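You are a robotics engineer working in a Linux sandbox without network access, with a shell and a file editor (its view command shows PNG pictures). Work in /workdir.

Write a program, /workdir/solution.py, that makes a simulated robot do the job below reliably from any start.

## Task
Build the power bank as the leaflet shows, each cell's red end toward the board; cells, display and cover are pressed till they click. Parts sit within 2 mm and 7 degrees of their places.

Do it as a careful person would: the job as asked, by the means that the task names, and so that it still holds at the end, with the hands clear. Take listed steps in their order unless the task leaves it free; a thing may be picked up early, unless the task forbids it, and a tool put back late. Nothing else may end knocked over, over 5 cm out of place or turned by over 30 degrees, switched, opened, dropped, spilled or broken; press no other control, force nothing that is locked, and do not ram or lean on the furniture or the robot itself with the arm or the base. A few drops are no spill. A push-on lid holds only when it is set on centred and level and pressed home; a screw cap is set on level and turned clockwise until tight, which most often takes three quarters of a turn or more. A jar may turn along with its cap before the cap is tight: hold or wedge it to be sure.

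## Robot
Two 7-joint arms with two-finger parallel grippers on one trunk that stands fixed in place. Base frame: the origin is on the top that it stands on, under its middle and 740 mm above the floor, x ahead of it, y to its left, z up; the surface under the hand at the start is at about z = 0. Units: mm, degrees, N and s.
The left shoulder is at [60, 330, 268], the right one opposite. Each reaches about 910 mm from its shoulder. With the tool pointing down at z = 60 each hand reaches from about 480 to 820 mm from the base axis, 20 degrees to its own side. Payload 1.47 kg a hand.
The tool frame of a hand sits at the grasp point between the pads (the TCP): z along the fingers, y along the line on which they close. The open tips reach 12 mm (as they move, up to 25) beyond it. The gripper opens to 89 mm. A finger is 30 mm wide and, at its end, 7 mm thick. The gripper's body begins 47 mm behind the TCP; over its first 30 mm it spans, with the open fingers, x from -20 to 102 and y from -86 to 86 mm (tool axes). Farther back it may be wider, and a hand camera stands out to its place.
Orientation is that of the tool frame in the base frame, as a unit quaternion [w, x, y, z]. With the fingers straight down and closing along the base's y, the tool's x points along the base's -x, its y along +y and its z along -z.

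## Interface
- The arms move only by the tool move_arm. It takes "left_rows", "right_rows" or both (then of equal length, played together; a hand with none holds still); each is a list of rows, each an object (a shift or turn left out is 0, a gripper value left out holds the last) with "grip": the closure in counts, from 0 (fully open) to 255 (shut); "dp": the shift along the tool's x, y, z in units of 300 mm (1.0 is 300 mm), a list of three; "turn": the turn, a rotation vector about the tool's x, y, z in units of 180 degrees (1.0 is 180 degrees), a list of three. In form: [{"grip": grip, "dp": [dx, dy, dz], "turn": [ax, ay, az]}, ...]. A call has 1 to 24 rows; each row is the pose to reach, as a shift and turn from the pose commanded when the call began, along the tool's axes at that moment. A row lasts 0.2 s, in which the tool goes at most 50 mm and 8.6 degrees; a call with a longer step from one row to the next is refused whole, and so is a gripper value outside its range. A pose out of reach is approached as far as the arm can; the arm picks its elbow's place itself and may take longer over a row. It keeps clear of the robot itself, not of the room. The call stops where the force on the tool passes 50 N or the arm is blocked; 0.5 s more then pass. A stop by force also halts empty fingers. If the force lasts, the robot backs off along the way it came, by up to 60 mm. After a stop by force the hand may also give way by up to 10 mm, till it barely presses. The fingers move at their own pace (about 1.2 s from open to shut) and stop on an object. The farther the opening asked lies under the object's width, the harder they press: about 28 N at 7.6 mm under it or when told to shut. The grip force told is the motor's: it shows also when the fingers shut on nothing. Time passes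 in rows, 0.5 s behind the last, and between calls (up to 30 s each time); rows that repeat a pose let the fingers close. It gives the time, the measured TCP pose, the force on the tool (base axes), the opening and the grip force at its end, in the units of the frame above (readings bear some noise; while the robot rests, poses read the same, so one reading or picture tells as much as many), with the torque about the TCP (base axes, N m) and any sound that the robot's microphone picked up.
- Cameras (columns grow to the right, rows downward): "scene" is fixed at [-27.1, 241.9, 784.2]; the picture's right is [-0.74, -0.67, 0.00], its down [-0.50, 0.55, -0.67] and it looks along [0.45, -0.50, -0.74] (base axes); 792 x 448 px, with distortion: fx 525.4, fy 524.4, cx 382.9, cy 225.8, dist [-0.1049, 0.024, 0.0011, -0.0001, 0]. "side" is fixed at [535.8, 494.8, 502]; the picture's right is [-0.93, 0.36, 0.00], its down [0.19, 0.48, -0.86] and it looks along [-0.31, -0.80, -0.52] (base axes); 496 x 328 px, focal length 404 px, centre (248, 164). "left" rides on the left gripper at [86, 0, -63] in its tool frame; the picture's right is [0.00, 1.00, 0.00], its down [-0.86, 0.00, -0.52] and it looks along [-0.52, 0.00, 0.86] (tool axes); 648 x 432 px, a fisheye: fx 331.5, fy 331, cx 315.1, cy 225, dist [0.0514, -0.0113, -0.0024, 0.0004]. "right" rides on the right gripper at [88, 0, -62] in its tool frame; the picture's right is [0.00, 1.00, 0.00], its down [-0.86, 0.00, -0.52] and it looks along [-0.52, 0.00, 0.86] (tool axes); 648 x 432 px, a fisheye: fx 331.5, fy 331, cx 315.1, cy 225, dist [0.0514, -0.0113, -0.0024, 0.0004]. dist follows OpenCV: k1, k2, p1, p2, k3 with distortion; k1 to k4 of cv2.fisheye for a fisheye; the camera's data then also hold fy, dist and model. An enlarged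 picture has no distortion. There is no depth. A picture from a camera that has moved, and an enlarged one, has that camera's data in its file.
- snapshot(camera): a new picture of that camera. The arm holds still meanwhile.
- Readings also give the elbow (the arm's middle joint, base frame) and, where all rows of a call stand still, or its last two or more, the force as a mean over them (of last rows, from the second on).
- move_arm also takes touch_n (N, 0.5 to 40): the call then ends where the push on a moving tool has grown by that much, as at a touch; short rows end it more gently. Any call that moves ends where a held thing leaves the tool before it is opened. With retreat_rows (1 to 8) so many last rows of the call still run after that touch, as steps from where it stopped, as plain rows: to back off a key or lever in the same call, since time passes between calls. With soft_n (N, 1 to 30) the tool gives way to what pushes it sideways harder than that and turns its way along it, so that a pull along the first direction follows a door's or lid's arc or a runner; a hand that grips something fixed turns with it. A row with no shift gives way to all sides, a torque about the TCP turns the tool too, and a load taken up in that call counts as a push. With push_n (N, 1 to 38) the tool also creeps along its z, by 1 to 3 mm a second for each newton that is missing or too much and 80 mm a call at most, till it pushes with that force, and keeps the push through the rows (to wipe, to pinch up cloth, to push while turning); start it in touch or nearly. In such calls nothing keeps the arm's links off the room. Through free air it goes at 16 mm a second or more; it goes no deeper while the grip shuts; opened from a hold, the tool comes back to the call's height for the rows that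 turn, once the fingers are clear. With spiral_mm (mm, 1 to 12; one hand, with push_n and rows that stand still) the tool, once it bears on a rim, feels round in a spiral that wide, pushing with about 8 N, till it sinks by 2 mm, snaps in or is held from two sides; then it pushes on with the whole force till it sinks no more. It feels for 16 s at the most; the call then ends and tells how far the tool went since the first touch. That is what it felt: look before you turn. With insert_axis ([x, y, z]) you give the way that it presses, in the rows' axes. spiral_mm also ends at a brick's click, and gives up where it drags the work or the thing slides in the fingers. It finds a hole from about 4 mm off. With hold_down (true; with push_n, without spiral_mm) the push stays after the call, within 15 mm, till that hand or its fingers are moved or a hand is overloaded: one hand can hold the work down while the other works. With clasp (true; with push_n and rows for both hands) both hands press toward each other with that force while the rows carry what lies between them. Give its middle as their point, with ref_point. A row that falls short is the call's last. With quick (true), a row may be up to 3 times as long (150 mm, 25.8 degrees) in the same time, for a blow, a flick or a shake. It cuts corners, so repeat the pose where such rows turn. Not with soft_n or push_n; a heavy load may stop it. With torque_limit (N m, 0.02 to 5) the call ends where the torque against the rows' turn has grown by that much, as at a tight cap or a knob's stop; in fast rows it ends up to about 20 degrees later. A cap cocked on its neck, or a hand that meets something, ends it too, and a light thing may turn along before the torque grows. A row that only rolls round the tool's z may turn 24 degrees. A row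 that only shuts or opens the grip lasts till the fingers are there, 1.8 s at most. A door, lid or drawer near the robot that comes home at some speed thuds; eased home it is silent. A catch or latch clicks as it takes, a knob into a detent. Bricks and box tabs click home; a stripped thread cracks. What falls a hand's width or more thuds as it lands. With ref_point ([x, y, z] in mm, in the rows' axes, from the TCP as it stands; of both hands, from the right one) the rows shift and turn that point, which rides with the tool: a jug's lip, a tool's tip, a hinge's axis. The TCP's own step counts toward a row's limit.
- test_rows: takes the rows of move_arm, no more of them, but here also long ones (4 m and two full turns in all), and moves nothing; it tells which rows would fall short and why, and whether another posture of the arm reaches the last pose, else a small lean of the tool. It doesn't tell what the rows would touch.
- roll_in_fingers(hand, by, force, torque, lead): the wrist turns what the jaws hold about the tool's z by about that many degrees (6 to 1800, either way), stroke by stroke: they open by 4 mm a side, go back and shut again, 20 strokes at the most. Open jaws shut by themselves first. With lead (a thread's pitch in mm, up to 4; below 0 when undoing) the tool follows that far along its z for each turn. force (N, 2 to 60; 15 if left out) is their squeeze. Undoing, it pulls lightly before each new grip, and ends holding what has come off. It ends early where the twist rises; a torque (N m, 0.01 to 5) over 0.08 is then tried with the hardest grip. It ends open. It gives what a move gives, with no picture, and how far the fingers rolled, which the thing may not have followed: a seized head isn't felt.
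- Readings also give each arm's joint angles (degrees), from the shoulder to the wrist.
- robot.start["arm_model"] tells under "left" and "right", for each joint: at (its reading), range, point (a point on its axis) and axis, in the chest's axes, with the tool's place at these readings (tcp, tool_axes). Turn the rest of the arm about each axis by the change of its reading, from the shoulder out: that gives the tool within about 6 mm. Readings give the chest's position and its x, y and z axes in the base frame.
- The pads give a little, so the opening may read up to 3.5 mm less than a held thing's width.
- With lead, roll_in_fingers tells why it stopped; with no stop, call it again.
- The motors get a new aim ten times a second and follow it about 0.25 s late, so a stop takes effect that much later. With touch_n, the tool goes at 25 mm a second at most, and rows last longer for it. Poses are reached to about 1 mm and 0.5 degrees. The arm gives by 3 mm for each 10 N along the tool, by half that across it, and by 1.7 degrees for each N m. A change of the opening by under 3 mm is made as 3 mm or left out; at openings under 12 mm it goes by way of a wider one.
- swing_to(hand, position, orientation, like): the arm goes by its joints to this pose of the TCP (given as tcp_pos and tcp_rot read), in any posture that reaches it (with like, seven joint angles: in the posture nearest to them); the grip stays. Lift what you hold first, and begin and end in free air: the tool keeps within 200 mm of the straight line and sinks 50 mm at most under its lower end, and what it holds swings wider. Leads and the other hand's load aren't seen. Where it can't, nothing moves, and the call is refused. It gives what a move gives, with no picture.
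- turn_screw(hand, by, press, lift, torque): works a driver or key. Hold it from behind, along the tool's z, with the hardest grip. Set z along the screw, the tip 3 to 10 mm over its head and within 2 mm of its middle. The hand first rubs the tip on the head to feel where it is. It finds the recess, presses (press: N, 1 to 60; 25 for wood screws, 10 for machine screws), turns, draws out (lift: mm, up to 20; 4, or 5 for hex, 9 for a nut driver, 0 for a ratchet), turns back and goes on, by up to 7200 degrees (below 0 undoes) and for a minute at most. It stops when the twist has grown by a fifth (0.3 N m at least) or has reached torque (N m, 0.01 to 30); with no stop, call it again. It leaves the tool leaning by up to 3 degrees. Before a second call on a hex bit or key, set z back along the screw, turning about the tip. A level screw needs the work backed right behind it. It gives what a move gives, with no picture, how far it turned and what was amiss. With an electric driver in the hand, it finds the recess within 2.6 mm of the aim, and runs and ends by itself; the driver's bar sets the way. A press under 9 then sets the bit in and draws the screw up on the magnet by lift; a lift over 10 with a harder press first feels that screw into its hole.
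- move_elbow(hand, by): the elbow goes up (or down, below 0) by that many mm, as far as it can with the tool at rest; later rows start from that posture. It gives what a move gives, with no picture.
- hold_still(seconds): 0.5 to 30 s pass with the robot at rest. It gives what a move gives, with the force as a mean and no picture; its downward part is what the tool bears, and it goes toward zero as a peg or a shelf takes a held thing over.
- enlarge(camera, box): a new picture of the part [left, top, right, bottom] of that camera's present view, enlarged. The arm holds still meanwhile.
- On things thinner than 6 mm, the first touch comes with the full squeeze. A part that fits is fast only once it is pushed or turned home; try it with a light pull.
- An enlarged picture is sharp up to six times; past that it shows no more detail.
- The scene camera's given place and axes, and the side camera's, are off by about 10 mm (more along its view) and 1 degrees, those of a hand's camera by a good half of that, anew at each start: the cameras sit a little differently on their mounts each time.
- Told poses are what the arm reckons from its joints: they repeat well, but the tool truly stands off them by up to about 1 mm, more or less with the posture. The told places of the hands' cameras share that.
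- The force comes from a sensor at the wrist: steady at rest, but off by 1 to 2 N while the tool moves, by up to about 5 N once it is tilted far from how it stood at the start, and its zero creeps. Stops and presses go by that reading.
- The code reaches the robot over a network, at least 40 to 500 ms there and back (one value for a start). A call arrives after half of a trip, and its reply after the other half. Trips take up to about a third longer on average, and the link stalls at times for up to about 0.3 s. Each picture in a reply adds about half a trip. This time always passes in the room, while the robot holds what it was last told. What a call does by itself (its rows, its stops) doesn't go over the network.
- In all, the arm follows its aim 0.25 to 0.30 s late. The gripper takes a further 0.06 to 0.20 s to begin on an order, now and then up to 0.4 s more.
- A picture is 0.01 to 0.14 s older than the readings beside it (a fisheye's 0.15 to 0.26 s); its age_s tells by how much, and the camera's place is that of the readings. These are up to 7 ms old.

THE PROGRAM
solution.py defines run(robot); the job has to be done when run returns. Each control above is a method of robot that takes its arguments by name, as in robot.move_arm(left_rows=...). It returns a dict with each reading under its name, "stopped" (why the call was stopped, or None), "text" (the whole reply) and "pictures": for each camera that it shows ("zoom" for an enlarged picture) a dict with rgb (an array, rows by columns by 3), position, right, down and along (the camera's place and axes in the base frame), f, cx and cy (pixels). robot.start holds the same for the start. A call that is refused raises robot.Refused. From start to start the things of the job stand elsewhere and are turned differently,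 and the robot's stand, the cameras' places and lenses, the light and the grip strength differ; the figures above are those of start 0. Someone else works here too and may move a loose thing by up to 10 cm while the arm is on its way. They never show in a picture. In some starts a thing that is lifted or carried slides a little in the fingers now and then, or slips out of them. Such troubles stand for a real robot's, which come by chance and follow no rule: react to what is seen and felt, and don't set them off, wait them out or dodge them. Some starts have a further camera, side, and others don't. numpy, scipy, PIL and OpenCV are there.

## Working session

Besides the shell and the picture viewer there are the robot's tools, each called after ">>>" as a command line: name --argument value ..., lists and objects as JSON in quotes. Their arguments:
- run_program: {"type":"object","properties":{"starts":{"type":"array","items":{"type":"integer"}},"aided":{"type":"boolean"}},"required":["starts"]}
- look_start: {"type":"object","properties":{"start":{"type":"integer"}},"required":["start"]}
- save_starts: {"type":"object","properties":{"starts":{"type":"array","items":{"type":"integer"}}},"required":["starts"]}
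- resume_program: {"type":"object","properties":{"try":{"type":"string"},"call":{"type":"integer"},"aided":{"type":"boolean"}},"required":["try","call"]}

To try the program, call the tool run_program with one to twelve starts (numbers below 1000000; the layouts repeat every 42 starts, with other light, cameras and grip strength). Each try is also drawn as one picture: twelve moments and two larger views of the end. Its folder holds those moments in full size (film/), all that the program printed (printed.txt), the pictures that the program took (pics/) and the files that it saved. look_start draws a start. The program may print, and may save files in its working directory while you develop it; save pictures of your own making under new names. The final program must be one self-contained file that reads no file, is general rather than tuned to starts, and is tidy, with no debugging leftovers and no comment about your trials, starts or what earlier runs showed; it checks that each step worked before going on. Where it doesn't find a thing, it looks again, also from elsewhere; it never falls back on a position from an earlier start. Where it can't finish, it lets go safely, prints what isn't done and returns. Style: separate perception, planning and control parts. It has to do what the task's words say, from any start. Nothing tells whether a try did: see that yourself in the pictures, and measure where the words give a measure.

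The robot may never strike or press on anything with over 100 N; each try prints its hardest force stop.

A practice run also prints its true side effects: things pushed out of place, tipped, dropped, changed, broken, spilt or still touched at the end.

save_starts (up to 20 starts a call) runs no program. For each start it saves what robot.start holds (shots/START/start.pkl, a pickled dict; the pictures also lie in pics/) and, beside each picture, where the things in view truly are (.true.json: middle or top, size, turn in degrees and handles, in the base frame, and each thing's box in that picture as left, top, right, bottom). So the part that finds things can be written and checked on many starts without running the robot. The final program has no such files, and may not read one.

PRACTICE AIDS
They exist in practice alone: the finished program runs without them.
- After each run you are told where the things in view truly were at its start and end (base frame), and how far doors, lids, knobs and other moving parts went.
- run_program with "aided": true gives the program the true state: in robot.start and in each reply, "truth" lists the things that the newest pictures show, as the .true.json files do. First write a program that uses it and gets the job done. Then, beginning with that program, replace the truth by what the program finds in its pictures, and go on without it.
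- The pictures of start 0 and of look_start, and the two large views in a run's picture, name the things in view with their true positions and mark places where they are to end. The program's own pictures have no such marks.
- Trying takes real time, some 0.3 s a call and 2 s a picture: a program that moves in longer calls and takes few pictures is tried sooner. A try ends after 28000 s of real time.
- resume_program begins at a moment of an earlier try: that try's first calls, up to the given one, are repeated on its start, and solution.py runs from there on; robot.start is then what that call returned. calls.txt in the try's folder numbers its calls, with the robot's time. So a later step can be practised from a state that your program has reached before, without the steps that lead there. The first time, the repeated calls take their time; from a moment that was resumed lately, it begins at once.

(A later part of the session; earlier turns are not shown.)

```bash
cd /workdir && cat src/a_head.py src/b_parts.py
```

```text
"""Build the power bank: board, display, four cells and cover go into the case.

The parts of this file, in order:
  geometry     rigid transforms
  parts        shapes of the things, each in its own frame
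  perception   finding things by colour, fitting their edges, calibrating a hand camera
  planning     arm kinematics, clearances, choice of grips and postures
  control      moves of one hand, with the checks that go with them
  task         the leaflet's steps, each one checked

Lengths are in mm, angles in degrees. A pose is a 4 x 4 matrix. A part's frame lies in the
middle of its underside (a cell's: in its middle); in the finished power bank all frames are
parallel, with x pointing away from the board's end.
"""
import itertools
from dataclasses import dataclass

import cv2
import numpy as np
from scipy import ndimage
from scipy.optimize import least_squares
from scipy.spatial.transform import Rotation


# ======================================================================== geometry

def rot(axis, degrees):
    return Rotation.from_euler(axis, degrees, degrees=True).as_matrix()


def rotvec(vector):
    return Rotation.from_rotvec(vector, degrees=True).as_matrix()


def turn_of(matrix):
    return Rotation.from_matrix(matrix).as_rotvec(degrees=True)


def pose(position=(0, 0, 0), rotation=np.eye(3)):
    result = np.eye(4)
    result[:3, :3], result[:3, 3] = rotation, position
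    return result


def flat_pose(x, y, z, yaw):
    return pose((x, y, z), rot('z', yaw))


def inverse(p):
    return pose(-p[:3, :3].T @ p[:3, 3], p[:3, :3].T)


def apply(p, points):
    return np.asarray(points, float) @ p[:3, :3].T + p[:3, 3]


def shifted(p, shift):
    return pose(p[:3, 3] + shift, p[:3, :3])


def raised(p, height):
    return shifted(p, (0, 0, height))


def nudged(p, step):
    """The pose moved by a shift and a turn, both along its own axes."""
    return p @ pose(step[:3], rotvec(step[3:6]))


def difference(a, b):
    """The shift and turn, along a's axes, that lead from a to b."""
    d = inverse(a) @ b
    return np.r_[d[:3, 3], turn_of(d[:3, :3])]


def distance(a, b):
    return float(np.linalg.norm(a[:3, 3] - b[:3, 3]))


def angle_between(a, b):
    return float(np.linalg.norm(difference(a, b)[3:]))


def near(a, b, limit):
    """Whether two poses differ by less than so many mm and so many degrees."""
    return distance(a, b) < limit and angle_between(a, b) < limit


def yaw_of(p):
    return float(np.degrees(np.arctan2(p[1, 0], p[0, 0])))


def tilt_of(p):
    return float(np.degrees(np.arccos(np.clip(p[2, 2], -1, 1))))


def wrap(degrees):
    return (degrees + 180) % 360 - 180


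def unit(v):
    v = np.asarray(v, float)
    return v / np.maximum(np.linalg.norm(v, axis=-1, keepdims=True), 1e-12)


def corners(low, high):
    return np.array(list(itertools.product(*zip(low, high))), float)


def box_distance(points, frame, low, high):
    """Signed distance of points from a box given in a frame."""
    local = apply(inverse(frame), points)
    out = np.maximum(np.asarray(low) - local, local - np.asarray(high))
    return np.linalg.norm(np.maximum(out, 0), axis=-1) + np.minimum(out.max(axis=-1), 0)


def segment_distance(points, a, b):
    a, b = np.asarray(a, float), np.asarray(b, float)
    share = np.clip((points - a) @ (b - a) / max((b - a) @ (b - a), 1e-9), 0, 1)
    return np.linalg.norm(points - a - share[..., None] * (b - a), axis=-1)


# ======================================================================== parts

BENCH = ((0, -500), (680, 180))    # corners of the area in which the parts may lie

# Mixes of red, green, blue and tealness that are higher on the inner side of an edge than on the outer side.
DARK = (-0.33, -0.34, -0.33, 0.0)
BLACK = (-0.33, -0.34, -0.33, -2.0)
WHITE = (0.0, 0.5, 0.5, 0.0)
NOT_WHITE = (0.0, -0.5, -0.5, 0.0)
PALE = (0.0, 0.0, 1.0, 0.0)
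RED = (1.0, -1.0, 0.0, 0.0)
WARM = (1.0, 0.0, 0.0, 0.0)
TEAL = (-1.0, 1.0, 0.0, 0.0)
MAGENTA = (0.5, -1.0, 0.5, 0.0)
RED_NOT_PURPLE = (0.7, 0.0, -0.7, 0.0)
GREEN = (-0.3, 0.7, -0.9, 0.0)
BLUE = (-1.0, 0.0, 1.0, 0.0)
ANY = (0.0, 0.0, 0.0, 0.0)    # for an edge whose outer side may be lighter or darker


@dataclass
class Edges:
    """Points on a thing's edges, with the way along, the way out and the colour inside."""
    points: np.ndarray
    along: np.ndarray
    out: np.ndarray
    colour: np.ndarray

    def __getitem__(self, keep):
        return Edges(self.points[keep], self.along[keep], self.out[keep], self.colour[keep])

    def __len__(self):
        return len(self.points)

    @staticmethod
    def join(pieces):
        return Edges(*(np.concatenate([getattr(piece, name) for piece in pieces])
                       for name in ('points', 'along', 'out', 'colour')))

    def moved(self, place):
        return Edges(apply(place, self.points), self.along @ place[:3, :3].T, self.out @ place[:3, :3].T, self.colour)

    def facing(self, eye):
        return np.sum((eye - self.points) * self.out, axis=1) > 0


def line(a, b, out, colour, gap=1.0, margin=0.5):
    a, b = np.asarray(a, float), np.asarray(b, float)
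    length = np.linalg.norm(b - a)
    count = max(2, int((length - 2 * margin) / gap + 1.437))
    share = np.linspace(margin, length - margin, count)[:, None] / length
    return Edges(a + share * (b - a), *(np.tile(np.asarray(v, float), (count, 1))
                                        for v in (unit(b - a), out, colour)))


def mirrored(lines):
    """Lines, each as (from, to, way out, colour), and their mirror images across y."""
    return Edges.join([line(*(np.multiply(v, (1, sign, 1)) for v in (a, b, out)), colour, 0.6, 0.3)
                       for a, b, out, colour in lines for sign in (1, -1)])


def rectangle(xs, ys, z, colour, gap=1.0, margin=0.5, sides='xXyY'):
    """Edges of a level rectangle; x and y name its low sides, X and Y its high ones."""
    (x0, x1), (y0, y1) = sorted(xs), sorted(ys)
    ends = {'x': ((x0, y0), (x0, y1), (-1, 0, 0)), 'X': ((x1, y0), (x1, y1), (1, 0, 0)),
            'y': ((x0, y0), (x1, y0), (0, -1, 0)), 'Y': ((x0, y1), (x1, y1), (0, 1, 0))}
    return Edges.join([line((*ends[s][0], z), (*ends[s][1], z), ends[s][2], colour, gap, margin)
                       for s in sides])


def silhouette(xs, ys, zs, colour, eye, gap=1.0, margin=0.5, sides='xXyY'):
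    """Outline of an upright box: the top of the walls turned away, the foot of the others."""
    foot, top = (rectangle(xs, ys, z, colour, gap, margin, sides) for z in zs)
    return Edges.join([foot[foot.facing(eye)], top[~top.facing(eye)]])


def ring(x, radius, angles, axial, radial, colour):
    """An arc round the x axis whose way out is axial or radial."""
    c, s, ones = np.cos(angles), np.sin(angles), np.ones(len(angles))
    return Edges(np.c_[x * ones, radius * c, radius * s], np.c_[0 * c, -s, c],
                 np.c_[axial * ones, radial * c, radial * s], np.tile(colour, (len(angles), 1)))


def patch(tint, xs, ys, z, counts=(3, 3)):
    """A level grid of points that show one tint ('!' before it: any other)."""
    return tint, np.array([(x, y, z) for x in np.linspace(*xs, counts[0]) for y in np.linspace(*ys, counts[1])])


@dataclass
class Hold:
    """A way to take a part: across its y (turn 0) or its x (turn 90), the finger tips down to a level.

    The hand may be offset along the part, rolled and skewed against it, and pitched by up to so much."""
    turn: float
    width: float
    levels: tuple
    offsets: tuple
    rolls: tuple = (0,)
    skews: tuple = (0,)
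    pitch: float = 30
    cost: float = 0.0


class Shape:
    """A kind of thing: its box, its edges as seen from an eye, and the walls that hide them."""
    name, low, high, walls, holds = '', (0, 0, 0), (0, 0, 0), (), ()
    patches = ()    # how it looks from afar; the first patch is the one that is sought first
    level = 1.5     # about how high its frame is when it lies on the bench
    spread = (6, 6, 4, 1.5, 1.5, 10)    # how far off a guess of its pose may be, along and about each axis
    settled = (6, 6, 4, 0.01, 0.01, 10)    # the same if it lies flat
    tolerance = 0.25    # how far an edge in a picture may be from its place
    evidence = 0.6      # the share of its edges that must be there for it to count as seen
    twin = None     # a pose, in its own frame, in which it looks much the same
    yaws = (-180, 180)
    rolls = (0,)    # turns about its x that make no difference to it
    proud = 0.0     # how far over its seat it rests before the click
    drop = 1.5      # how far over that it may be let go
    presses = ()    # the forces with which it is pressed home, one after the other
    play = (1.6, 1.6, 3.0, 7, 7, 5)    # how far off its seat it may rest, along and about each axis
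    fallen = ()     # its shapes when it has fallen on another face; from afar they all look like the first
    tips = ()       # of such a shape: turns about its y from which it tips onto a face nearer to the upright

    def edges(self, eye):
        raise NotImplementedError

    def gap(self, points):
        return box_distance(points, np.eye(4), self.low, self.high)

    def outline(self):
        return corners(self.low, self.high)

    def solids(self):
        """Boxes that hide what is behind the thing."""
        return [(self.low, self.high)]

    def has_colours(self, sample, eye):
        """Whether its colours rule out a mix-up that its edges allow; sample(points) gives the colours in view."""
        return True

    def tipped(self):
        """The poses from which it tips onto the spot where it lay."""
        turned = [pose(rotation=rot('y', angle)) for angle in self.tips]
        pivots = [min(apply(place, self.outline()), key=lambda corner: corner[2]) for place in turned]
        return [shifted(place, (-np.sign(angle) * self.high[0] - x, 0, self.drop - z))
                for angle, place, (x, _, z) in zip(self.tips, turned, pivots)]

    @property
    def middle(self):
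        return (np.array(self.low) + self.high) / 2


class Case(Shape):
    name, low, high = 'case', (-88.8, -23.5, 0), (88.8, 23.5, 13)
    settled = (3, 3, 0.4, 0.2, 0.2, 3)
    RIM, DIVIDER, FLOOR = 9.8, 11.9, 2.0
    BAYS, LANES = (-20.8, 50.0), (-11.05, 11.05)
    BOARD_SEAT = pose((-71.55, 0, 7.0))
    COVER_SEAT = pose((0, 0, RIM))
    WALLS = ([((-89, 21.4, 0), (89, 23.3, 9.4)), ((-89, -23.3, 0), (89, -21.4, 9.4)), ((-86, -20, 0), (-84.5, 20, 9))]
             + [((x - 2.6, -20, 0), (x + 2.6, 20, 11.5)) for x in (-56.3, 14.6, 85.4)]
             + [((x + dx - 3.3, -1.8, 0), (x + dx + 3.3, 1.8, 11)) for x in BAYS for dx in (-23.9, 23.9)])
    holds = (Hold(0, 47, (2.5,), (0, 15, -15, 30, -30, 50, -50, 68, -68)),)
    patches = (patch('teal', (14, 15), (-12, 12), 9, (1, 3)), patch('vivid', (-50, 80), (-14, 14), 8, (8, 3)),
               patch('red', (-49, -43), (-11, 11), 7, (2, 2)), patch('red', (22, 28), (-11, 11), 7, (2, 2)),
               patch('teal', (85, 86), (-14, 14), 8, (1, 4)), patch('!teal', (-80, 80), (-30, 30), 6, (8, 2)),
               patch('!teal', (-95, 95), (-15, 15), 6, (2, 3)))

    def __init__(self, content=()):
        """The content, each part's shape with its place, hides some edges; the cells bring their own."""
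        self.cells = [(shape, place) for shape, place in content if isinstance(shape, Cell)]
        taken = [tuple(place[:2, 3]) for _, place in self.cells]
        self.marks = [piece for spot in itertools.product(self.BAYS, self.LANES) if spot not in taken
                      for piece in self._marks(*spot)]
        self.tolerance = 0.4 if self.cells else Shape.tolerance
        self.walls = self.WALLS + [(place[:3, 3] + low, place[:3, 3] + high)
                                   for shape, place in content for low, high in shape.solids()]

    def _marks(self, x, y):
        yield rectangle((x - 30, x - 17.95), (y - 7, y + 7), self.FLOOR, RED, 1.5, 1.5)
        yield rectangle((x + 20.8, x + 28.9), (y - 0.9, y + 0.9), self.FLOOR, WARM, 1.5, 0.6)
        x, y = x - 24.15, y + 0.8
        for sign, tip in ((-1, 'xy'), (1, 'XY')):
            yield rectangle((x + sign * 0.9, x + sign * 4.2), (y - 0.9, y + 0.9), self.FLOOR, WHITE, 1, 0.6,
                            'yY' + tip[0])
            yield rectangle((x - 0.9, x + 0.9), (y + sign * 0.9, y + sign * 4.2), self.FLOOR, WHITE, 1, 0.6,
                            'xX' + tip[1])

    def edges(self, eye):
        outer = Edges.join([silhouette((-88.8, 88.8), (-23.5, 23.5), (1.0, self.RIM), TEAL, eye, gap, 7.5, sides)
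                            for gap, sides in ((2, 'yY'), (0.8, 'xX'))])
        inner = rectangle((-86.9, 86.9), (-21.6, 21.6), self.RIM, DARK, 2, 6, 'xyY')
        pieces = [*self.marks, outer, inner[~inner.facing(eye)]]
        for shape, place in self.cells:
            cell = shape.edges(apply(inverse(place), eye)).moved(place)
            # Of a cell's long edges, only an outer and upper one stands out well.
            sharp = (cell.out[:, 1] * place[1, 3] > 0) & (cell.out[:, 2] > 0)
            pieces.append(cell[sharp | (np.abs(cell.along[:, 0]) < 0.9)])
        return Edges.join(pieces)

    def gap(self, points):
        solids = [((-88.8, -23.5, 0), (88.8, 23.5, self.RIM)), ((-88.8, -4, 0), (-86, 4, 13)),
                  ((9, -23.5, 0), (20, 23.5, 13)), ((82.8, -23.5, 0), (88.8, 23.5, 13)),
                  ((-58.4, -21, 0), (-53.7, 21, self.DIVIDER))]
        return np.min([box_distance(points, np.eye(4), *solid) for solid in solids], axis=0)

    def solids(self):
        return self.walls

    @classmethod
    def cell_seat(cls, bay, lane):
        return pose((cls.BAYS[bay], cls.LANES[lane], cls.FLOOR + Cell.RADIUS))


class BoardUpsideDown(Shape):
    """A plain green plate."""
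    name, low, high = 'board', (-12.5, -18, 0), (12.5, 18, 7.2)
    holds, tips, drop, yaws = (Hold(0, 36, (2.2,), (0, 9.5, -9.5), pitch=60),), (103, -103), 4.5, (-90, 90)
    spread, evidence = (6, 6, 4, 5, 5, 10), 0.7
    patches = (patch('green', (-9, 9), (-15, 15), 7, (3, 5)), patch('!green', (-17, 17), (-12, 12), 7, (2, 3)),
               patch('!green', (-8, 8), (-23, 23), 7, (3, 2)))

    def edges(self, eye):
        return silhouette((-12.5, 12.5), (-18, 18), (5.7, 7.2), GREEN, eye)


class Board(Shape):
    name, low, high = 'board', (-12.5, -18, 0), (12.5, 18, 7)
    fallen = (BoardUpsideDown(),)
    DISPLAY_SEAT = pose((4.8, 0, 4.9))
    holds, drop, level = (Hold(0, 36, (2.6,), (-4, 0)),), 4.0, 7.0
    twin, play = flat_pose(-15.7, 0, 0, 180), (1.5, 1.5, 2.4, 5, 5, 5)
    patches = (patch('light', (-9.5, -6), (7, 14), 7, (2, 3)), patch('light', (-9.5, -6), (-14, -7), 7, (2, 3)),
               patch('dark', (1, 10), (-15, 15), 6, (3, 5)), patch('!light', (-9, -6), (0, 0), 5, (3, 1)),
               patch('!light', (-17, -17), (-14, 14), 3, (1, 5)), patch('!light', (-8, -8), (-22, 22), 3, (1, 2)),
               patch('!dark', (18, 18), (-14, 14), 0, (1, 4)))

    def edges(self, eye):
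        """The two USB shells, the black blocks and frame behind them, and the foot of the green board."""
        lines = [((-11.5, 3.26, 6.8), (-4, 3.26, 6.8), (0, -1, 0), WARM)]
        outer = mirrored([((-11.5, 17.6, 6.8), (-4, 17.6, 6.8), (0, 1, 0), WARM),
                          ((-1, 17.8, 6.8), (11.5, 17.8, 6.8), (0, 1, 0), BLACK)])
        if eye[0] < 0:
            lines += [((-3.45, 4, 6.8), (-3.45, 17, 6.8), (1, 0, 0), WARM),
                      ((11.9, 14.8, 6.65), (11.9, 17.4, 6.65), (1, 0, 0), BLACK),
                      ((11.9, 0, 6.7), (11.9, 13, 6.7), (1, 0, 0), BLACK),
                      ((-12.5, 0, 0), (-12.5, 17.5, 0), (-1, 0, 0), GREEN)]
        else:
            lines += [((-3.45, 4, 7.3), (-3.45, 17, 7.3), (1, 0, 0), WARM),
                      ((-12.2, 4, 7.15), (-12.2, 17, 7.15), (-1, 0, 0), WARM),
                      ((12.3, 0, 0), (12.3, 17.5, 0), (1, 0, 0), GREEN)]
        if eye[0] < -12.5 - 0.3 * eye[2]:
            lines += [((-12.5, 5.5, 4.1), (-12.5, 15.7, 4.1), (0, 0, -1), BLUE),
                      ((-12.5, 16.7, 2.2), (-12.5, 16.7, 6), (0, 1, 0), DARK)]
        return Edges.join([mirrored(lines), outer[~outer.facing(eye)]])


class DisplayOnFace(Shape):
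    """A plain white block."""
    name, low, high = 'display', (-6, -12, 0), (6, 12, 8)
    holds, tips, yaws = (Hold(0, 24, (2.2, 3.0), (0, 2, -2), pitch=60),), (74, -74, 68, -68), (-90, 90)
    spread, evidence = (6, 6, 4, 5, 5, 10), 0.7
    patches = (patch('white', (-2, 2), (-4, 4), 9, (2, 3)), patch('white', (-2.5, 2.5), (-9.5, 9.5), 9, (3, 2)),
               patch('!white', (-8.5, 8.5), (-10, 10), 9, (2, 6)), patch('!white', (-4, 4), (-16, 16), 9, (3, 2)))

    def edges(self, eye):
        (x, y, z), top = self.high, self.high[2] - 0.2
        ridges = rectangle((0.2 - x, x - 0.2), (0.2 - y, y - 0.2), top, WHITE, 0.8, 0.8)
        steep = np.sum(unit(eye - ridges.points) * ridges.out, axis=1) > 0.2
        return Edges.join([ridges[steep], silhouette((-x, x), (-y, y), (0.2, z - 0.2), ANY, eye, 0.8, 0.8)])

    def has_colours(self, sample, eye):
        x, y, z = self.high
        top = sample(patch('', (2 - x, x - 2), (2 - y, y - 2), z, (3, 9))[1])[:, :3]
        return len(top) > 9 and top.min() > 0.6 * top.max()


class DisplayOnSide(DisplayOnFace):
    low, high, holds = (-4, -12, 0), (4, 12, 12), (Hold(0, 24, (4.0,), (0,), pitch=60),)

    def __init__(self, side):
        """Its face is toward +x (side 1) or -x (side -1)."""
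        self.side, self.tips = side, (-66 * side, -56 * side)

    def edges(self, eye):
        face = rectangle((-4.92, 4.92), (-10.9, 10.9), 3.95, NOT_WHITE, 0.6)
        shown = [face.moved(pose((0, 0, 6), rot('y', 90 * self.side)))] * int(self.side * unit(eye)[0] > 0.25)
        return Edges.join([super().edges(eye), *shown])

    def has_colours(self, sample, eye):
        """The red mark shows on the side in view only if that is the face."""
        r, g = sample([(4 * np.sign(eye[0]), y, z) for y in (-9, 9) for z in (4, 6, 8)])[:, :2].T
        marked = np.any(r - g > 0.14 * (r + g))
        return super().has_colours(sample, eye) and marked == (self.side * eye[0] > 0)


class Display(Shape):
    name, low, high = 'display', (-6, -12, 0), (6, 12, 8)
    fallen = (DisplayOnFace(), DisplayOnSide(-1), DisplayOnSide(1))
    holds, proud, level = (Hold(0, 24, (3.0,), (0,)), Hold(90, 12, (3.0,), (0,), cost=10)), 1.2, 7.0
    drop, presses = 3.0, (14, 22, 30)
    patches = (patch('red', (-2.5, 2.5), (9, 9), 8, (3, 1)), patch('dark', (-2.5, 2.5), (-8, 3), 8, (2, 4)),
               patch('!red', (-4, 4), (15, 18), 6, (3, 2)), patch('!red', (-9, 9), (6, 12), 6, (2, 2)),
               patch('!dark', (-7, 7), (-9, 5), 6, (2, 4)), patch('!dark', (-3, 3), (-13, -13), 6, (3, 1)))

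    def edges(self, eye):
        return Edges.join([rectangle((-5, 5), (6.9, 10.95), 7.95, RED, 0.5),
                           rectangle((-4.92, 4.92), (-10.9, 6.95), 7.95, DARK, 0.6, 0.5, 'xXy'),
                           silhouette((-6.03, 6.03), (-12, 12), (0.6, 7.65), ANY, eye, 0.8, 0.8)])


class Cell(Shape):
    name, low, high = 'cell', (-32.5, -9.2, -9.2), (32.5, 9.2, 9.2)
    RADIUS = 9.2
    holds = (Hold(0, 18.4, (-4.5, -3.0), (0, 8, -8, 16, -16, 23, -23), (0, 8, -8, 15, -15), pitch=50),
             Hold(90, 65, (-4.5,), (0, 5, -5, 9, -9, 12, -12, 14, -14), skews=(0, 12, -12), pitch=50, cost=18),
             Hold(0, 18.4, (-4.5,), (0, 12, -12, 22, -22), skews=(15, -15, 30, -30, 42, -42), pitch=50))
    rolls, proud, drop, level = (0, 8, -8, 15, -15), 7.3, 7.0, 10.5
    spread, play, presses = (6, 6, 4, 0.01, 4, 10), (3.5, 3.5, 3.6, 180, 7, 6), (15, 23, 32)
    patches = (patch('red', (-29, -25), (-4, 4), 5, (2, 3)), patch('purple', (-17, 0), (-5, 5), 4),
               patch('purple', (8, 27), (-5, 5), 4), patch('!purple', (-12, 28), (-14, 14), 0, (5, 2)))

    def gap(self, points):
        return np.maximum(np.abs(points[..., 0]) - 32.5, np.hypot(points[..., 1], points[..., 2]) - self.RADIUS)

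    def solids(self):
        return [((-31.4, -y, -z), (31.4, y, z)) for y, z in ((8.55, 2.5), (6.3, 6.3), (2.5, 8.55))]

    def has_colours(self, sample, eye):
        """The end toward -x is the red one."""
        ends = {sign: sample([(sign * x, y, 5) for x in (25, 27, 29) for y in (-3, 0, 3)]) for sign in (-1, 1)}
        return all(sign * np.median(colours @ RED_NOT_PURPLE) < 0 for sign, colours in ends.items() if len(colours))

    def edges(self, eye):
        bearing = np.arctan2(eye[2], eye[1])
        half = np.arccos(min(1.0, self.RADIUS / max(np.hypot(eye[1], eye[2]), 1e-6)))
        arc = bearing + np.radians(np.linspace(-65, 65, 25))
        pieces = [ring(-22.0, 9.1, arc, 1, 0, RED_NOT_PURPLE)]
        for sign, rim, pole, colour in ((-1, (-31.6, 8.85), (-32.05, 4.5), RED), (1, (32.2, 8.55), (32.5, 6.45), MAGENTA)):
            out = np.array([0, np.cos(bearing + sign * half), np.sin(bearing + sign * half)])
            pieces.append(line(9.05 * out + (-27, 0, 0), 9.05 * out + (31, 0, 0), out, MAGENTA, 1.2))
            if sign * eye[0] > 34:
                pieces.append(ring(*rim, arc + np.pi, 0, 1, MAGENTA))
            else:
                pieces.append(ring(*rim, arc, sign, 0, MAGENTA))
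            if sign * eye[0] > 32 + 0.5 * np.hypot(eye[1], eye[2]):
                pieces.append(ring(*pole, np.radians(np.arange(0, 360, 10)), 0, -1, colour))
        return Edges.join(pieces)


class Cover(Shape):
    name, low, high = 'cover', (-88.8, -23.5, 0), (88.8, 23.5, 13)
    holds, proud = (Hold(0, 47, (3.5, 4.5), (0, 15, -15, 30, -30, 50, -50, 68, -68), (0, 5, -5)),), 1.3
    play, presses = (1.8, 1.8, 3.0, 4, 2, 1.5), (24, 32, 40)
    patches = (patch('dark', (-70, -64), (-4, 4), 13, (2, 2)), patch('dark', (-73.5, -60), (-11.5, 11.5), 13, (3, 4)),
               patch('light', (-82, -52), (-13, 13), 13, (2, 4)), patch('light', (-74, -60), (-19, 19), 13, (3, 2)),
               patch('light', (-45, 80), (-16, 16), 13, (8, 3)))

    def edges(self, eye):
        return Edges.join([rectangle((-76.85, -56.85), (-14.95, 14.95), 13, DARK, 0.7, 3)]
                          + [silhouette((-88.8, 88.8), (-23.45, 23.45), (-0.2, 11.65), PALE, eye, gap, 7.5, sides)
                             for gap, sides in ((2, 'yY'), (0.8, 'xX'))])


class Leaflet(Shape):
    """It leans on a stand; its x runs along its foot, its y away from the reader."""
    name, low, high = 'leaflet', (-210, -96.5, 0), (210, 96.5, 265)
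    FOOT, UP, OUT = np.array([0, -96.5, 0]), unit((0, 193, 265)), unit((0, -265, 193))
    level, yaws = 0.0, (-112, -68)

    def __init__(self):
        drawn = (patch('purple', (-166, -138), (60, 76), 0), patch('teal', (-160, -128), (36, 44), 0),
                 patch('!vivid', (-165, -125), (90, 100), 0), patch('dark', (-89, -87), (72, 76), 0, (1, 2)),
                 patch('dark', (14, 17), (78, 82), 0, (1, 2)), patch('dark', (116, 118), (62, 68), 0, (1, 2)),
                 patch('teal', (-48, -8), (153, 178), 0), patch('teal', (68, 98), (150, 172), 0),
                 patch('purple', (150, 182), (191, 209), 0))
        self.patches = [(tint, self.FOOT + points[:, :2] @ np.array([(1, 0, 0), self.UP])) for tint, points in drawn]

    def gap(self, points):
        return np.maximum(super().gap(points), (points - self.FOOT) @ self.OUT)


@dataclass(eq=False)
class Thing:
    shape: Shape
    pose: np.ndarray

    def gap(self, points):
        return self.shape.gap(apply(inverse(self.pose), points))

    def outline(self):
        return apply(self.pose, self.shape.outline())

    @property
    def middle(self):
        return apply(self.pose, self.shape.middle)

    @property
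    def top(self):
        return float(self.outline()[:, 2].max())


CASE, BOARD, DISPLAY, CELL, COVER, LEAFLET = Case(), Board(), Display(), Cell(), Cover(), Leaflet()

# The leaflet's steps: each part with its seat in the case.
STEPS = ((BOARD, Case.BOARD_SEAT), (DISPLAY, Case.BOARD_SEAT @ Board.DISPLAY_SEAT),
         *((CELL, Case.cell_seat(bay, lane)) for bay in (0, 1) for lane in (0, 1)), (COVER, Case.COVER_SEAT))
```

```bash
cd /workdir && cat src/h_grips.py src/i_hand.py
```

```text
@dataclass(eq=False)
class Grip:
    """A tool pose that takes a part, and where the part then is in the tool frame."""
    hold: Hold
    tool: np.ndarray
    place: np.ndarray
    opening: float
    cost: float

    @property
    def hover(self):
        return nudged(self.tool, (0, 0, -55, 0, 0, 0))


def skewed_extent(shape, hold, skew):
    """How much farther a part reaches toward each finger when the hand is skewed against it."""
    half, length = hold.width / 2, shape.high[1 if hold.turn else 0]
    c, s = np.cos(np.radians(skew)), abs(np.sin(np.radians(skew)))
    return round(min(half * c + length * s, (half + 15 * s) / c) - half)


def all_grips(thing, tool_now, limit):
    """The grips of a thing up to a cost, the plainest first; of equals, the one that the tool turns less for."""
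    grips, shape = [], thing.shape
    for hold in shape.holds:
        back, across = pose((0, 0, -tip_reach(hold.width))), rot('z', hold.turn)
        askew = [(rot('x', roll) @ rot('z', skew), abs(roll) * (1 if roll in shape.rolls else 5) + 2 * abs(skew),
                  skewed_extent(shape, hold, skew)) for roll in hold.rolls for skew in hold.skews]
        for pitch, flip in itertools.product(np.arange(-hold.pitch, hold.pitch + 1, 10), (0, 180)):
            lean = rot('y', pitch)
            rotation = across @ lean @ rot('z', flip) @ DOWN
            # A leaning finger holds with its lower corner, which therefore comes near the middle.
            corner = 15 * np.sign(pitch) * (max(0.0, 1 - abs(pitch) / 40) * np.eye(3)[0] - lean[:, 0])
            sink = min(0.07 * abs(pitch), 2.4) * (shape.low[2] < 0)
            for (rank, level), offset in itertools.product(enumerate(hold.levels), hold.offsets):
                tool = pose(across @ (corner + (offset, 0, level - sink)), rotation) @ back
                cost = hold.cost + 0.4 * abs(offset - hold.offsets[0]) + 0.6 * abs(pitch) + 5 * rank
                # The shutting fingers turn a skewed part about this point, till it is square to them.
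                pivot, place = np.array((0 if hold.turn else offset, 0, 0)), inverse(tool)
                grips += [Grip(hold, thing.pose @ pose(pivot - turn @ pivot, turn) @ tool, place,
                               hold.width + 2 * (play + wider), cost + more + tight)
                          for turn, more, wider in askew for play, tight in ((5.5, 0), (2.7, 7))
                          if cost + more + tight <= limit]
    return sorted(grips, key=lambda grip: grip.cost - grip.tool[:3, 0] @ tool_now[:3, 0])


def clear_grips(planner, grips, others):
    """Those of the grips for which the hand has room, each with the swivels that reach it."""
    for first in range(0, len(grips), 120):
        batch, found = grips[first:first + 120], []
        for opening in {grip.opening for grip in batch}:
            group, load = [grip for grip in batch if grip.opening == opening], Load(opening)
            margins = planner.hand_margins(np.array([grip.tool for grip in group]), load, others)[0]
            group = list(itertools.compress(group, margins.min(axis=1) >= 0))
            if group:
                found += zip(group, planner.reachable(np.array([grip.tool for grip in group]), load))
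        yield from sorted((entry for entry in found if entry[1].any()), key=lambda entry: batch.index(entry[0]))


def release_width(width):
    return width + 4.5


def seat_releases(planner, load, seat, things):
    """Tool poses from which the held part can be let go onto its seat, the gentlest first."""
    shape, found = load.shape, []
    falls = np.arange(0, shape.drop + 0.1, 0.5)
    for roll in shape.rolls:
        tools = np.array([seat @ pose((0, 0, shape.proud + fall), rot('x', roll)) @ inverse(load.place)
                          for fall in falls])
        clear = planner.hand_margins(tools, Load(release_width(load.width)), things)[0].min(axis=1) >= 0
        if clear.any():
            found.append((falls[clear][0] + 0.5 * abs(roll), tools[clear][0]))
    return [tool for _, tool in sorted(found, key=lambda entry: entry[0])]


def free_places(planner, thing, others, ground):
    """Poses at which a thing could lie well in reach and well apart from the others; on even ground first."""
    shape, spots = thing.shape, np.mgrid[160:460:20, -330:30:20].reshape(2, -1).T
    radii = np.linalg.norm(spots - planner.arm.shoulder[:2], axis=1)
    footprint = patch('', (shape.low[0] - 4, shape.high[0] + 4), (shape.low[1] - 12, shape.high[1] + 12), 0, (13, 5))[1]
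    found = []
    for (x, y), turn in itertools.product(spots[(radii > 280) & (radii < 440)], (0, 30, -30, 60, -60, 90, -90, 180)):
        place = flat_pose(x, y, 1.5 - shape.low[2], yaw_of(thing.pose) + turn)
        points = apply(place, footprint)
        if all(other.gap(points).min() > 12 for other in others) and planner.room.gap(points).min() > 70:
            evenness = ground.evenness(points[thing.gap(points) > 10])
            found.append((distance(place, thing.pose) + 0.3 * abs(turn) - 3000 * min(evenness, 0.97), place))
    return [place for _, place in sorted(found, key=lambda entry: entry[0])]


def set_down_poses(load, places, clearance):
    """The tool poses that bring the held part to one of the places and leave the hand so high over the bench."""
    tools, spheres = np.reshape(places, (-1, 4, 4)) @ inverse(load.place), hand_spheres(load.width)
    return tools[np.min(tools[:, 2, :3] @ spheres[:, :3].T + tools[:, 2, 3:] - spheres[:, 3], axis=1) > clearance]


def lies_on(part, case):
    """Whether some of a part is over the case."""
    points = apply(inverse(case.pose), np.r_[part.outline(), [part.middle]])
    return bool(np.any(np.all(np.abs(points[:, :2]) < np.array(case.shape.high[:2]) - 2, axis=1)))


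def pick_moves(thing, grip, others):
    empty, held = Load(grip.opening), Load(grip.hold.width, thing.shape, grip.place)
    return [Move(grip.hover, empty, (thing, *others), free=True), Move(grip.tool, empty, others),
            Move(raised(grip.tool, CARRY), held, others)]


def place_moves(load, release, others):
    return [Move(raised(release, 40), load, others, free=True), Move(release, load, others)]


@dataclass
class Transfer:
    begin: Beginning
    grip: Grip
    release: np.ndarray


def plan_transfer(planner, here, thing, grips, others, releases, hovering):
    """A way to take a thing by one of the grips and bring it to one of releases(load).

    A hand that hovers already keeps its posture, and may use up some of the margins left for the unforeseen."""
    tried, slack = [], 5.0 * hovering
    for grip, swivels in clear_grips(planner, grips, others):
        if sum(angle_between(grip.tool, tool) < 1 for tool in tried) >= 2:
            continue
        load = Load(grip.hold.width, thing.shape, grip.place)
        goals = np.array(releases(load)[:24])
        goals = goals[planner.reachable(goals, load).any(axis=1)][:3] if len(goals) else goals
        if not len(goals):
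            continue
        for begin in [here] if hovering else planner.beginnings(here, swivels):
            angles = planner.rehearse(begin.angles, begin.tool, pick_moves(thing, grip, others), slack)
            for goal in goals if angles is not None else ():
                lifted = raised(grip.tool, CARRY)
                if planner.rehearse(angles, lifted, place_moves(load, goal, others), slack) is not None:
                    return Transfer(begin, grip, goal)
        tried.append(grip.tool)
        if len(tried) > 30:
            break
    return None


def press_poses(thing, tool_now, lean):
    """Tool poses that put the shut finger tips on the middle of a part; along it and least turned first.

    A leaning hand presses with the lower corner of its tips."""
    top = thing.pose @ pose((0, 0, thing.shape.high[2]))
    tools = [top @ pose(rotation=rot('z', turn) @ rot('y', pitch) @ DOWN) @ pose((15 * np.sign(pitch), 0, -tip_reach(0)))
             for turn in range(0, 360, 30) for pitch in {lean, -lean}]
    return sorted(tools, key=lambda tool: -tool[:3, 0] @ tool_now[:3, 0] - 9 * abs(tool[:3, 0] @ top[:3, 0]))


def workable(planner, place, lean):
    """Whether the hand can bring every part to a case at this pose and press it, leaning no more than so."""
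    for shape, seat in STEPS:
        part = Thing(shape, place @ seat)
        grips = all_grips(part, planner.hub, 0.6 * lean + 1)
        if (next(clear_grips(planner, grips, ()), None) is None
                or not planner.reachable(np.array(press_poses(part, planner.hub, lean)), Load(0)).any()):
            return False
    return True


def look_pose(mount, point, distance_mm, heading, pitch=0.0, roll=0.0):
    """The tool pose from which the camera (at 'mount' in the tool frame) has a point in its middle."""
    rotation = rot('z', heading) @ DOWN @ rot('y', pitch) @ rot('x', roll)
    return pose(point - rotation @ apply(mount, (0, 0, distance_mm)), rotation)


def looks_at(planner, mount, load, point, distance_mm):
    """The tool poses in reach from which the camera sees a point; the plainest first."""
    tools = np.array([look_pose(mount, point, distance_mm, 180 + planner.bearing(point) + turn, pitch, roll)
                      for pitch, roll in ((0, 0), (20, 0), (5, 20), (5, -20), (-15, 0), (35, 0))
                      for turn in (0, 35, -35, 70, -70, 105, -105, 140, -140)])
    return tools[planner.reachable(tools, load).any(axis=1)]


def most_varied(tools, count):
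    """Some of the tool poses that differ most in their turn, in the order of their headings."""
    chosen = list(tools[:1])
    while len(chosen) < min(count, len(tools)):
        ways = np.array([np.r_[tool[:3, 0], 3 * tool[:3, 2]] for tool in (*chosen, *tools)])
        gaps = np.linalg.norm(ways[len(chosen):, None] - ways[:len(chosen)], axis=-1).min(axis=1)
        chosen.append(tools[gaps.argmax()])
    return sorted(chosen, key=lambda tool: wrap(course_of(tool)[3] - course_of(tools[0])[3]))


def vantage(planner, bearing, radius, height, pitch):
    """A tool pose high over the bench, with the camera on the side away from the arm's base."""
    x, y, _ = planner.arm.shoulder + rot('z', bearing) @ (radius, 0, 0)
    return pose((x, y, height), rot('z', bearing + 180) @ DOWN @ rot('y', pitch))


# ======================================================================== control

class Trouble(Exception):
    """Something didn't go as planned; the step begins again with a fresh look, at the thing if one is named."""

    def __init__(self, message, thing=None, weight=1):
        super().__init__(message)
        self.thing, self.weight = thing, weight


class Hand:
    """One hand with its camera: its last readings, its moves and its pictures."""

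    def __init__(self, robot, side):
        self.robot, self.side = robot, side
        self.camera, self.clicks, self.settled = Camera(), 0, True
        self._read(robot.start)
        self.lens = View(robot.snapshot(camera=side)['pictures'][side], self.camera)
        self.mount = inverse(self.pose) @ self.lens.told

    def _read(self, reply):
        w, x, y, z = reply[self.side + '_tcp_rot']
        self.pose = pose(reply[self.side + '_tcp_pos'], Rotation.from_quat((x, y, z, w)).as_matrix())
        self.angles = np.array(reply[self.side + '_joint angles'], float)
        self.force = np.array(reply[self.side + '_wrist_force'], float)
        self.width, self.stopped = reply[self.side + '_width'], reply['stopped']
        self.clicks += any(word in str(reply.get('heard')) for word in ('snap', 'click'))

    def _call(self, control, **arguments):
        self.settled = False
        try:
            self._read(control(**arguments))
        except self.robot.Refused as refusal:
            raise Trouble(f'the robot refused a move: {refusal}') from None

    def _rows(self, rows, **options):
        self._call(self.robot.move_arm, **{self.side + '_rows': rows}, **options)

    def run(self, path, **options):
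        """Go along tool poses that begin at the present one; tells whether nothing stopped the hand."""
        for first in range(1, len(path), 24):
            goals = path[first:first + 24]
            steps = [difference(self.pose, goal) for goal in goals]
            self._rows([{'dp': (step[:3] / 300).tolist(), 'turn': (step[3:] / 180).tolist()} for step in steps],
                       **options)
            if self.stopped or distance(self.pose, goals[-1]) > 8 or angle_between(self.pose, goals[-1]) > 4:
                return False
        return True

    def set_width(self, width):
        self._rows([{'grip': int(np.clip(round(255 * (1 - width / OPEN)), 0, 255))}])

    def swing(self, tool, angles):
        x, y, z, w = Rotation.from_matrix(tool[:3, :3]).as_quat().tolist()
        self._call(self.robot.swing_to, hand=self.side, position=tool[:3, 3].tolist(),
                   orientation=[w, x, y, z], like=angles.tolist())

    def settle(self):
        if not self.settled:
            self._call(self.robot.hold_still, seconds=0.5)
            self.settled = True

    def _view(self, picture):
        view, half, tip = View(picture, self.camera), self.width / 2, tip_reach(self.width)
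        for sign in (-1, 1):
            for inner, outer, low, high in ((1.2, 13, -40, tip + 1), (1.2, 36, -60, tip - 30)):
                ys = sorted((sign * (half + inner), sign * (half + outer)))
                view.blockers.append((self.pose, (-16.5, ys[0], low), (16.5, ys[1], high)))
        view.blockers.append((self.pose, (-21, -60, -120), (21, 60, -44)))
        return view

    def snapshot(self):
        self.settle()
        return self._view(self.robot.snapshot(camera=self.side)['pictures'][self.side])

    def zoom(self, points, margin=6.0):
        """An enlarged picture round some points, which has 'margin' mm to spare; None if they're out of view."""
        self.settle()
        eye = nudged(self.pose @ self.mount, self.camera.error)
        pixels = self.lens.project(points, eye)
        spare = margin * self.lens.focal[0] / np.linalg.norm(np.mean(points, axis=0) - eye[:3, 3])
        low, high = np.maximum(pixels.min(axis=0) - spare, 0), np.minimum(pixels.max(axis=0) + spare, self.lens.size)
        if np.any(high - low < 8):
            return None
        size = np.minimum(max(108, *(high - low)), self.lens.size)
        corner = np.clip((low + high - size) / 2, 0, self.lens.size - size)
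        box = np.r_[corner, corner + size].tolist()
        return self._view(self.robot.enlarge(camera=self.side, box=box)['pictures']['zoom'])


def park(hand, arm):
    """Raise the hand that isn't needed and swing it out to its own side."""
    begin = course_of(hand.pose)
    away = begin[:2] - arm.shoulder[:2]
    bearing, goal = np.degrees(np.arctan2(away[1], away[0])), 25.0
    courses = [begin, np.r_[begin[:2] - 40 * unit(away), max(begin[2], 380), begin[3:]]]
    for share in (0.33, 0.67, 1):
        turn = share * (goal - bearing)
        radius = (1 - share) * (np.linalg.norm(away) - 40) + share * 330
        place = arm.shoulder + rot('z', bearing + turn) @ (radius, 0, 0)
        courses.append(np.r_[place[:2], 400, begin[3] + turn, 0, 0])
    return hand.run(path_through(courses))


class Pilot:
    """Moves the working hand along planned ways and knows what it holds."""
    PIECE = 10     # rows after which the arm's posture is checked
    SLACK = 5.0    # how much of the planner's margins may be used up on the way

    def __init__(self, hand, planner):
        self.hand, self.planner = hand, planner
        self.held = None

    @property
    def load(self):
        return self.held or Load(self.hand.width)

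    @property
    def carried(self):
        return Thing(self.held.shape, self.hand.pose @ self.held.place)

    @property
    def here(self):
        return Beginning(self.hand.angles, self.hand.pose)

    def make(self, move):
        """Make a move piece by piece, and plan anew if the arm takes a posture from which the rest isn't clear."""
        path = None
        for _ in range(40):
            if path is None or not self.planner.first_clear(self.hand.angles, [path], move.load, move.things,
                                                            self.SLACK):
                path = self.path_for(move)
            self.follow(path[:self.PIECE + 1])
            path = path[self.PIECE:]
            if len(path) < 2:
                return
        raise Trouble('the way has no end')

    def path_for(self, move):
        """A clear path for a move; a cornered elbow is swung free first."""
        hand, planner = self.hand, self.planner
        for _ in range(2):
            for slack in (0, self.SLACK):
                found = planner.path_for(hand.angles, hand.pose, move, slack)
                if found:
                    return found[0]
            way_out = move.free and planner.way_out(self.here, move, self.SLACK)
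            if not way_out:
                break
            hand.swing(way_out.tool, way_out.angles)
            self.check_hold()
        raise Trouble('there is no clear way')

    def follow(self, path):
        arrived = self.hand.run(path)
        self.check_hold()
        if not arrived:
            raise Trouble(self.hand.stopped or 'the arm fell short')

    def slide(self, goal, stride):
        self.follow(straight_path(self.hand.pose, goal, stride))

    def begin(self, begin, things):
        """Take up a posture. The arm leaves out a small change of it, so that goes by way of another one."""
        hand = self.hand
        if begin.swing:
            self.make(Move(raised(begin.tool, 50), self.load, things, free=True))
            if np.abs(hand.angles - begin.angles).max() < 20:
                hand.swing(hand.pose, max(self.planner.hub_postures[:3], key=lambda to: abs(to[2] - hand.angles[2])))
            hand.swing(begin.tool, begin.angles)
            self.check_hold()

    def go_to_any(self, goals, things):
        """Go through free air to the first of these tool poses that can be reached; tells whether one could."""
        choices = [[Move(goal, self.load, things, free=True)] for goal in goals]
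        found = self.planner.first_possible(self.here, choices)
        if found:
            self.begin(found[0], things)
            self.make(choices[found[1]][0])
        return found is not None

    def open_to(self, width, things):
        """Move the empty fingers; where they have no room for that, over the middle of the bench."""
        if abs(self.hand.width - width) > 1.5:
            if self.planner.hand_margins(self.hand.pose, Load(width), things)[0].min() < -1:
                self.make(Move(self.planner.hub, self.load, things, free=True))
            self.hand.set_width(width)

    def feel_to(self, goal, force, stride=2.0):
        """Go straight toward a pose until something is touched; tells how many mm are left."""
        self.hand.run(straight_path(self.hand.pose, goal, stride), touch_n=force)
        self.check_hold()
        return distance(self.hand.pose, goal) if self.hand.stopped else 0.0

    def back_off(self, length=45.0):
        """Draw the hand back as far as the arm has room: along the fingers if it is empty, else straight up."""
        tool = self.hand.pose
        path = straight_path(tool, raised(tool, length) if self.held else nudged(tool, (0, 0, -length, 0, 0, 0)), 8.0)
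        while len(path) > 1 and not self.planner.first_clear(self.hand.angles, [path], self.load, (), self.SLACK):
            path = path[:-1]
        self.follow(path)

    def holds(self, width):
        return -3.5 < self.hand.width - width < 2.0

    def close_on(self, thing, grip):
        """From near the hover pose: go down round the thing and shut the fingers on it."""
        hand, approach = self.hand, [nudged(grip.tool, (0, 0, -back, 0, 0, 0)) for back in (37, 22)]
        if abs(hand.width - grip.opening) > 1.5:
            hand.set_width(grip.opening)
        self.follow(path_through(courses_through(hand.pose, *approach), 12.0))
        if self.feel_to(grip.tool, 4.0, 2.5) > 2.5:
            raise Trouble(f'the fingers met something on the way to the {thing.shape.name}', thing)
        reached = hand.pose
        hand.set_width(grip.hold.width - 9)
        if not self.holds(grip.hold.width):
            shut = hand.width
            hand.set_width(grip.opening)
            raise Trouble(f'the fingers shut at {shut:.0f} mm, not on the {thing.shape.name}', thing)
        short = difference(reached, grip.tool)[:3] * (1, 0, 1)
        self.held = Load(grip.hold.width, thing.shape, shifted(grip.place, short))

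    def check_hold(self):
        if self.held and not self.holds(self.held.width):
            lost, self.held = self.carried, None
            raise Trouble(f'the {lost.shape.name} slipped out of the fingers', lost)

    def let_go(self):
        """Open the fingers a little and draw them back; gives the thing as it was left."""
        thing = self.carried
        self.hand.set_width(release_width(self.held.width))
        self.held = None
        self.back_off()
        return thing
```

```bash
cd /workdir && cat tmp/dev_x.py; cat ed.py; cat lg.sh ctx.sh
```

```text
# ---- experiment: overturn the display and the board, take pictures
TRUTH = {}
class Spy2(Spy):
    def __getattr__(s, n):
        f = Spy.__getattr__(s, n)
        def g(**k):
            r = f(**k)
            for t in r.get('truth') or []: TRUTH[t['name']] = t
            return r
        return g
def tr(name):
    t = TRUTH.get(name); log('TRUTH', t and {k: v for k, v in t.items() if k != 'box'}); return t
def pictures(b, point, shapes, name, n=4):
    s = b.scout; b.pilot.open_to(OPEN, s.things()); point = np.r_[point[:2], 8]; best = None
    for tool in most_varied(looks_at(b.planner, b.hand.mount, b.pilot.load, point, 190)[:18], n):
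        if b.pilot.go_to_any([tool], s.things()):
            b.hand.snapshot(); b.hand.zoom([point], 105); t = tr(name)
            for shape, yaw in shapes:
                g = flat_pose(*t['centre'][:2], 1.5, yaw)
                close = s.close_up(shape, g, 18); f = fit_lying(close, shape, g, 8, 12)
                sc = f.count * (2 * f.quality - 1); log('   =>', type(shape).__name__, 'q %.2f n %d sc %.0f' % (f.quality, f.count, sc), ps(f.pose))
                if best is None or sc > best[0]: best = (sc, Thing(shape, f.pose))
def tip(b, part):
    try: b.tip_over(part)
    except Trouble as t:
        print(t); return t.thing
def axis_yaw(p): return np.degrees(np.arctan2(p[1, 1], p[0, 1])) - 90
def experiment(robot):
    b = Builder(robot); park(b.spare, b.spare_arm); s = b.scout
    s.find([CASE]); s.calibrate(); s.find(s.SHAPES, 0.45)
    s.ground.plain[1] = False; _add = Ground.add
    FACE, SIDE = Display.fallen
    d = s.known(DISPLAY)[0]
    b.shift(d, [p for p in b.spare_places(d) if abs(wrap(yaw_of(p) - b.planner.bearing(p[:3, 3]))) < 25])
    d = s.known(DISPLAY)[0]
    Display.holds, Display.tips, Display.drop = FACE.holds, FACE.tips, 1.5
    t = tip(b, d); y = axis_yaw(t.pose)
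    d = pictures(b, t.middle, [(FACE, y), (SIDE, y), (SIDE, y + 180)], 'charge display')
    d.pose = d.pose @ flat_pose(0, 0, 0, 180); d.shape.edges = DisplayOnFace.edges.__get__(d.shape)
    s.loose.append(d); t = tip(b, d); y = axis_yaw(t.pose); del d.shape.edges
    d = pictures(b, t.middle, [(FACE, y), (SIDE, y), (SIDE, y + 180)], 'charge display')
    s.loose.append(d)
    o = s.known(BOARD)[0]
    b.shift(o, [p for p in b.spare_places(o) if abs(wrap(yaw_of(p) - b.planner.bearing(p[:3, 3]))) < 25])
    o = s.known(BOARD)[0]
    Board.holds, Board.tips, Board.drop = (Hold(0, 36, (2.2,), (9.5, -9.5), pitch=60),), (103, -103), 4
    t = tip(b, o); y = axis_yaw(t.pose)
    pictures(b, t.middle, [(BOARD, y)], 'charger board')
def run(robot):
    try: experiment(Spy2(robot))
    except Exception: print(traceback.format_exc()[-1500:])
    finally: pickle.dump(FITS, open('fits.pkl', 'wb')); _print('calls', CALLS[0], 'pictures', CALLS[1] + 1, 'cpu %.0f' % time.process_time())
import glob
def sub(old,new,files=None):
    """replace a unique piece of text in whichever source file has it"""
    hits=[(f,open(f).read()) for f in (files or sorted(glob.glob('/workdir/src/*.py'))+['/workdir/dev.py'])]
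    hits=[(f,s) for f,s in hits if old in s]
    assert len(hits)==1 and hits[0][1].count(old)==1,('no unique match',[(f,s.count(old)) for f,s in hits],old[:80])
    f,s=hits[0]; open(f,'w').write(s.replace(old,new))
def block(begin,end,new):
    """replace from 'begin' up to (not including) 'end' (None: to the end of the file)"""
    hits=[(f,open(f).read()) for f in sorted(glob.glob('/workdir/src/*.py'))]
    hits=[(f,s) for f,s in hits if begin in s]
    assert len(hits)==1 and hits[0][1].count(begin)==1,('no unique match',begin)
    f,s=hits[0]; a=s.index(begin); b=len(s) if end is None else s.index(end,a+1); open(f,'w').write(s[:a]+new+s[b:])
# usage: lg.sh run_start from to  (compact log)
grep -v "^  #.*\(move_arm [0-9]* {}  \|hold_still\)" runs/$1/log.txt | grep -v "^< \(fetch\|place\|press_home\|lay_down\|shift\)\|^> plan\|^> sweep" | cut -c1-${4:-170} | sed -n "$2,$3p"
ctx () 
{ 
    awk -v p="$2" -v b=$3 -v n=$4 '$0~p&&!f{f=NR} {a[NR]=$0} END{for(i=f-b;i<f+n;i++)print a[i]}' runs/$1/log.txt | grep -v "hold_still\|move_arm [0-9]* {}  " | cut -c1-${5:-160}
}
ctx "$@"
```

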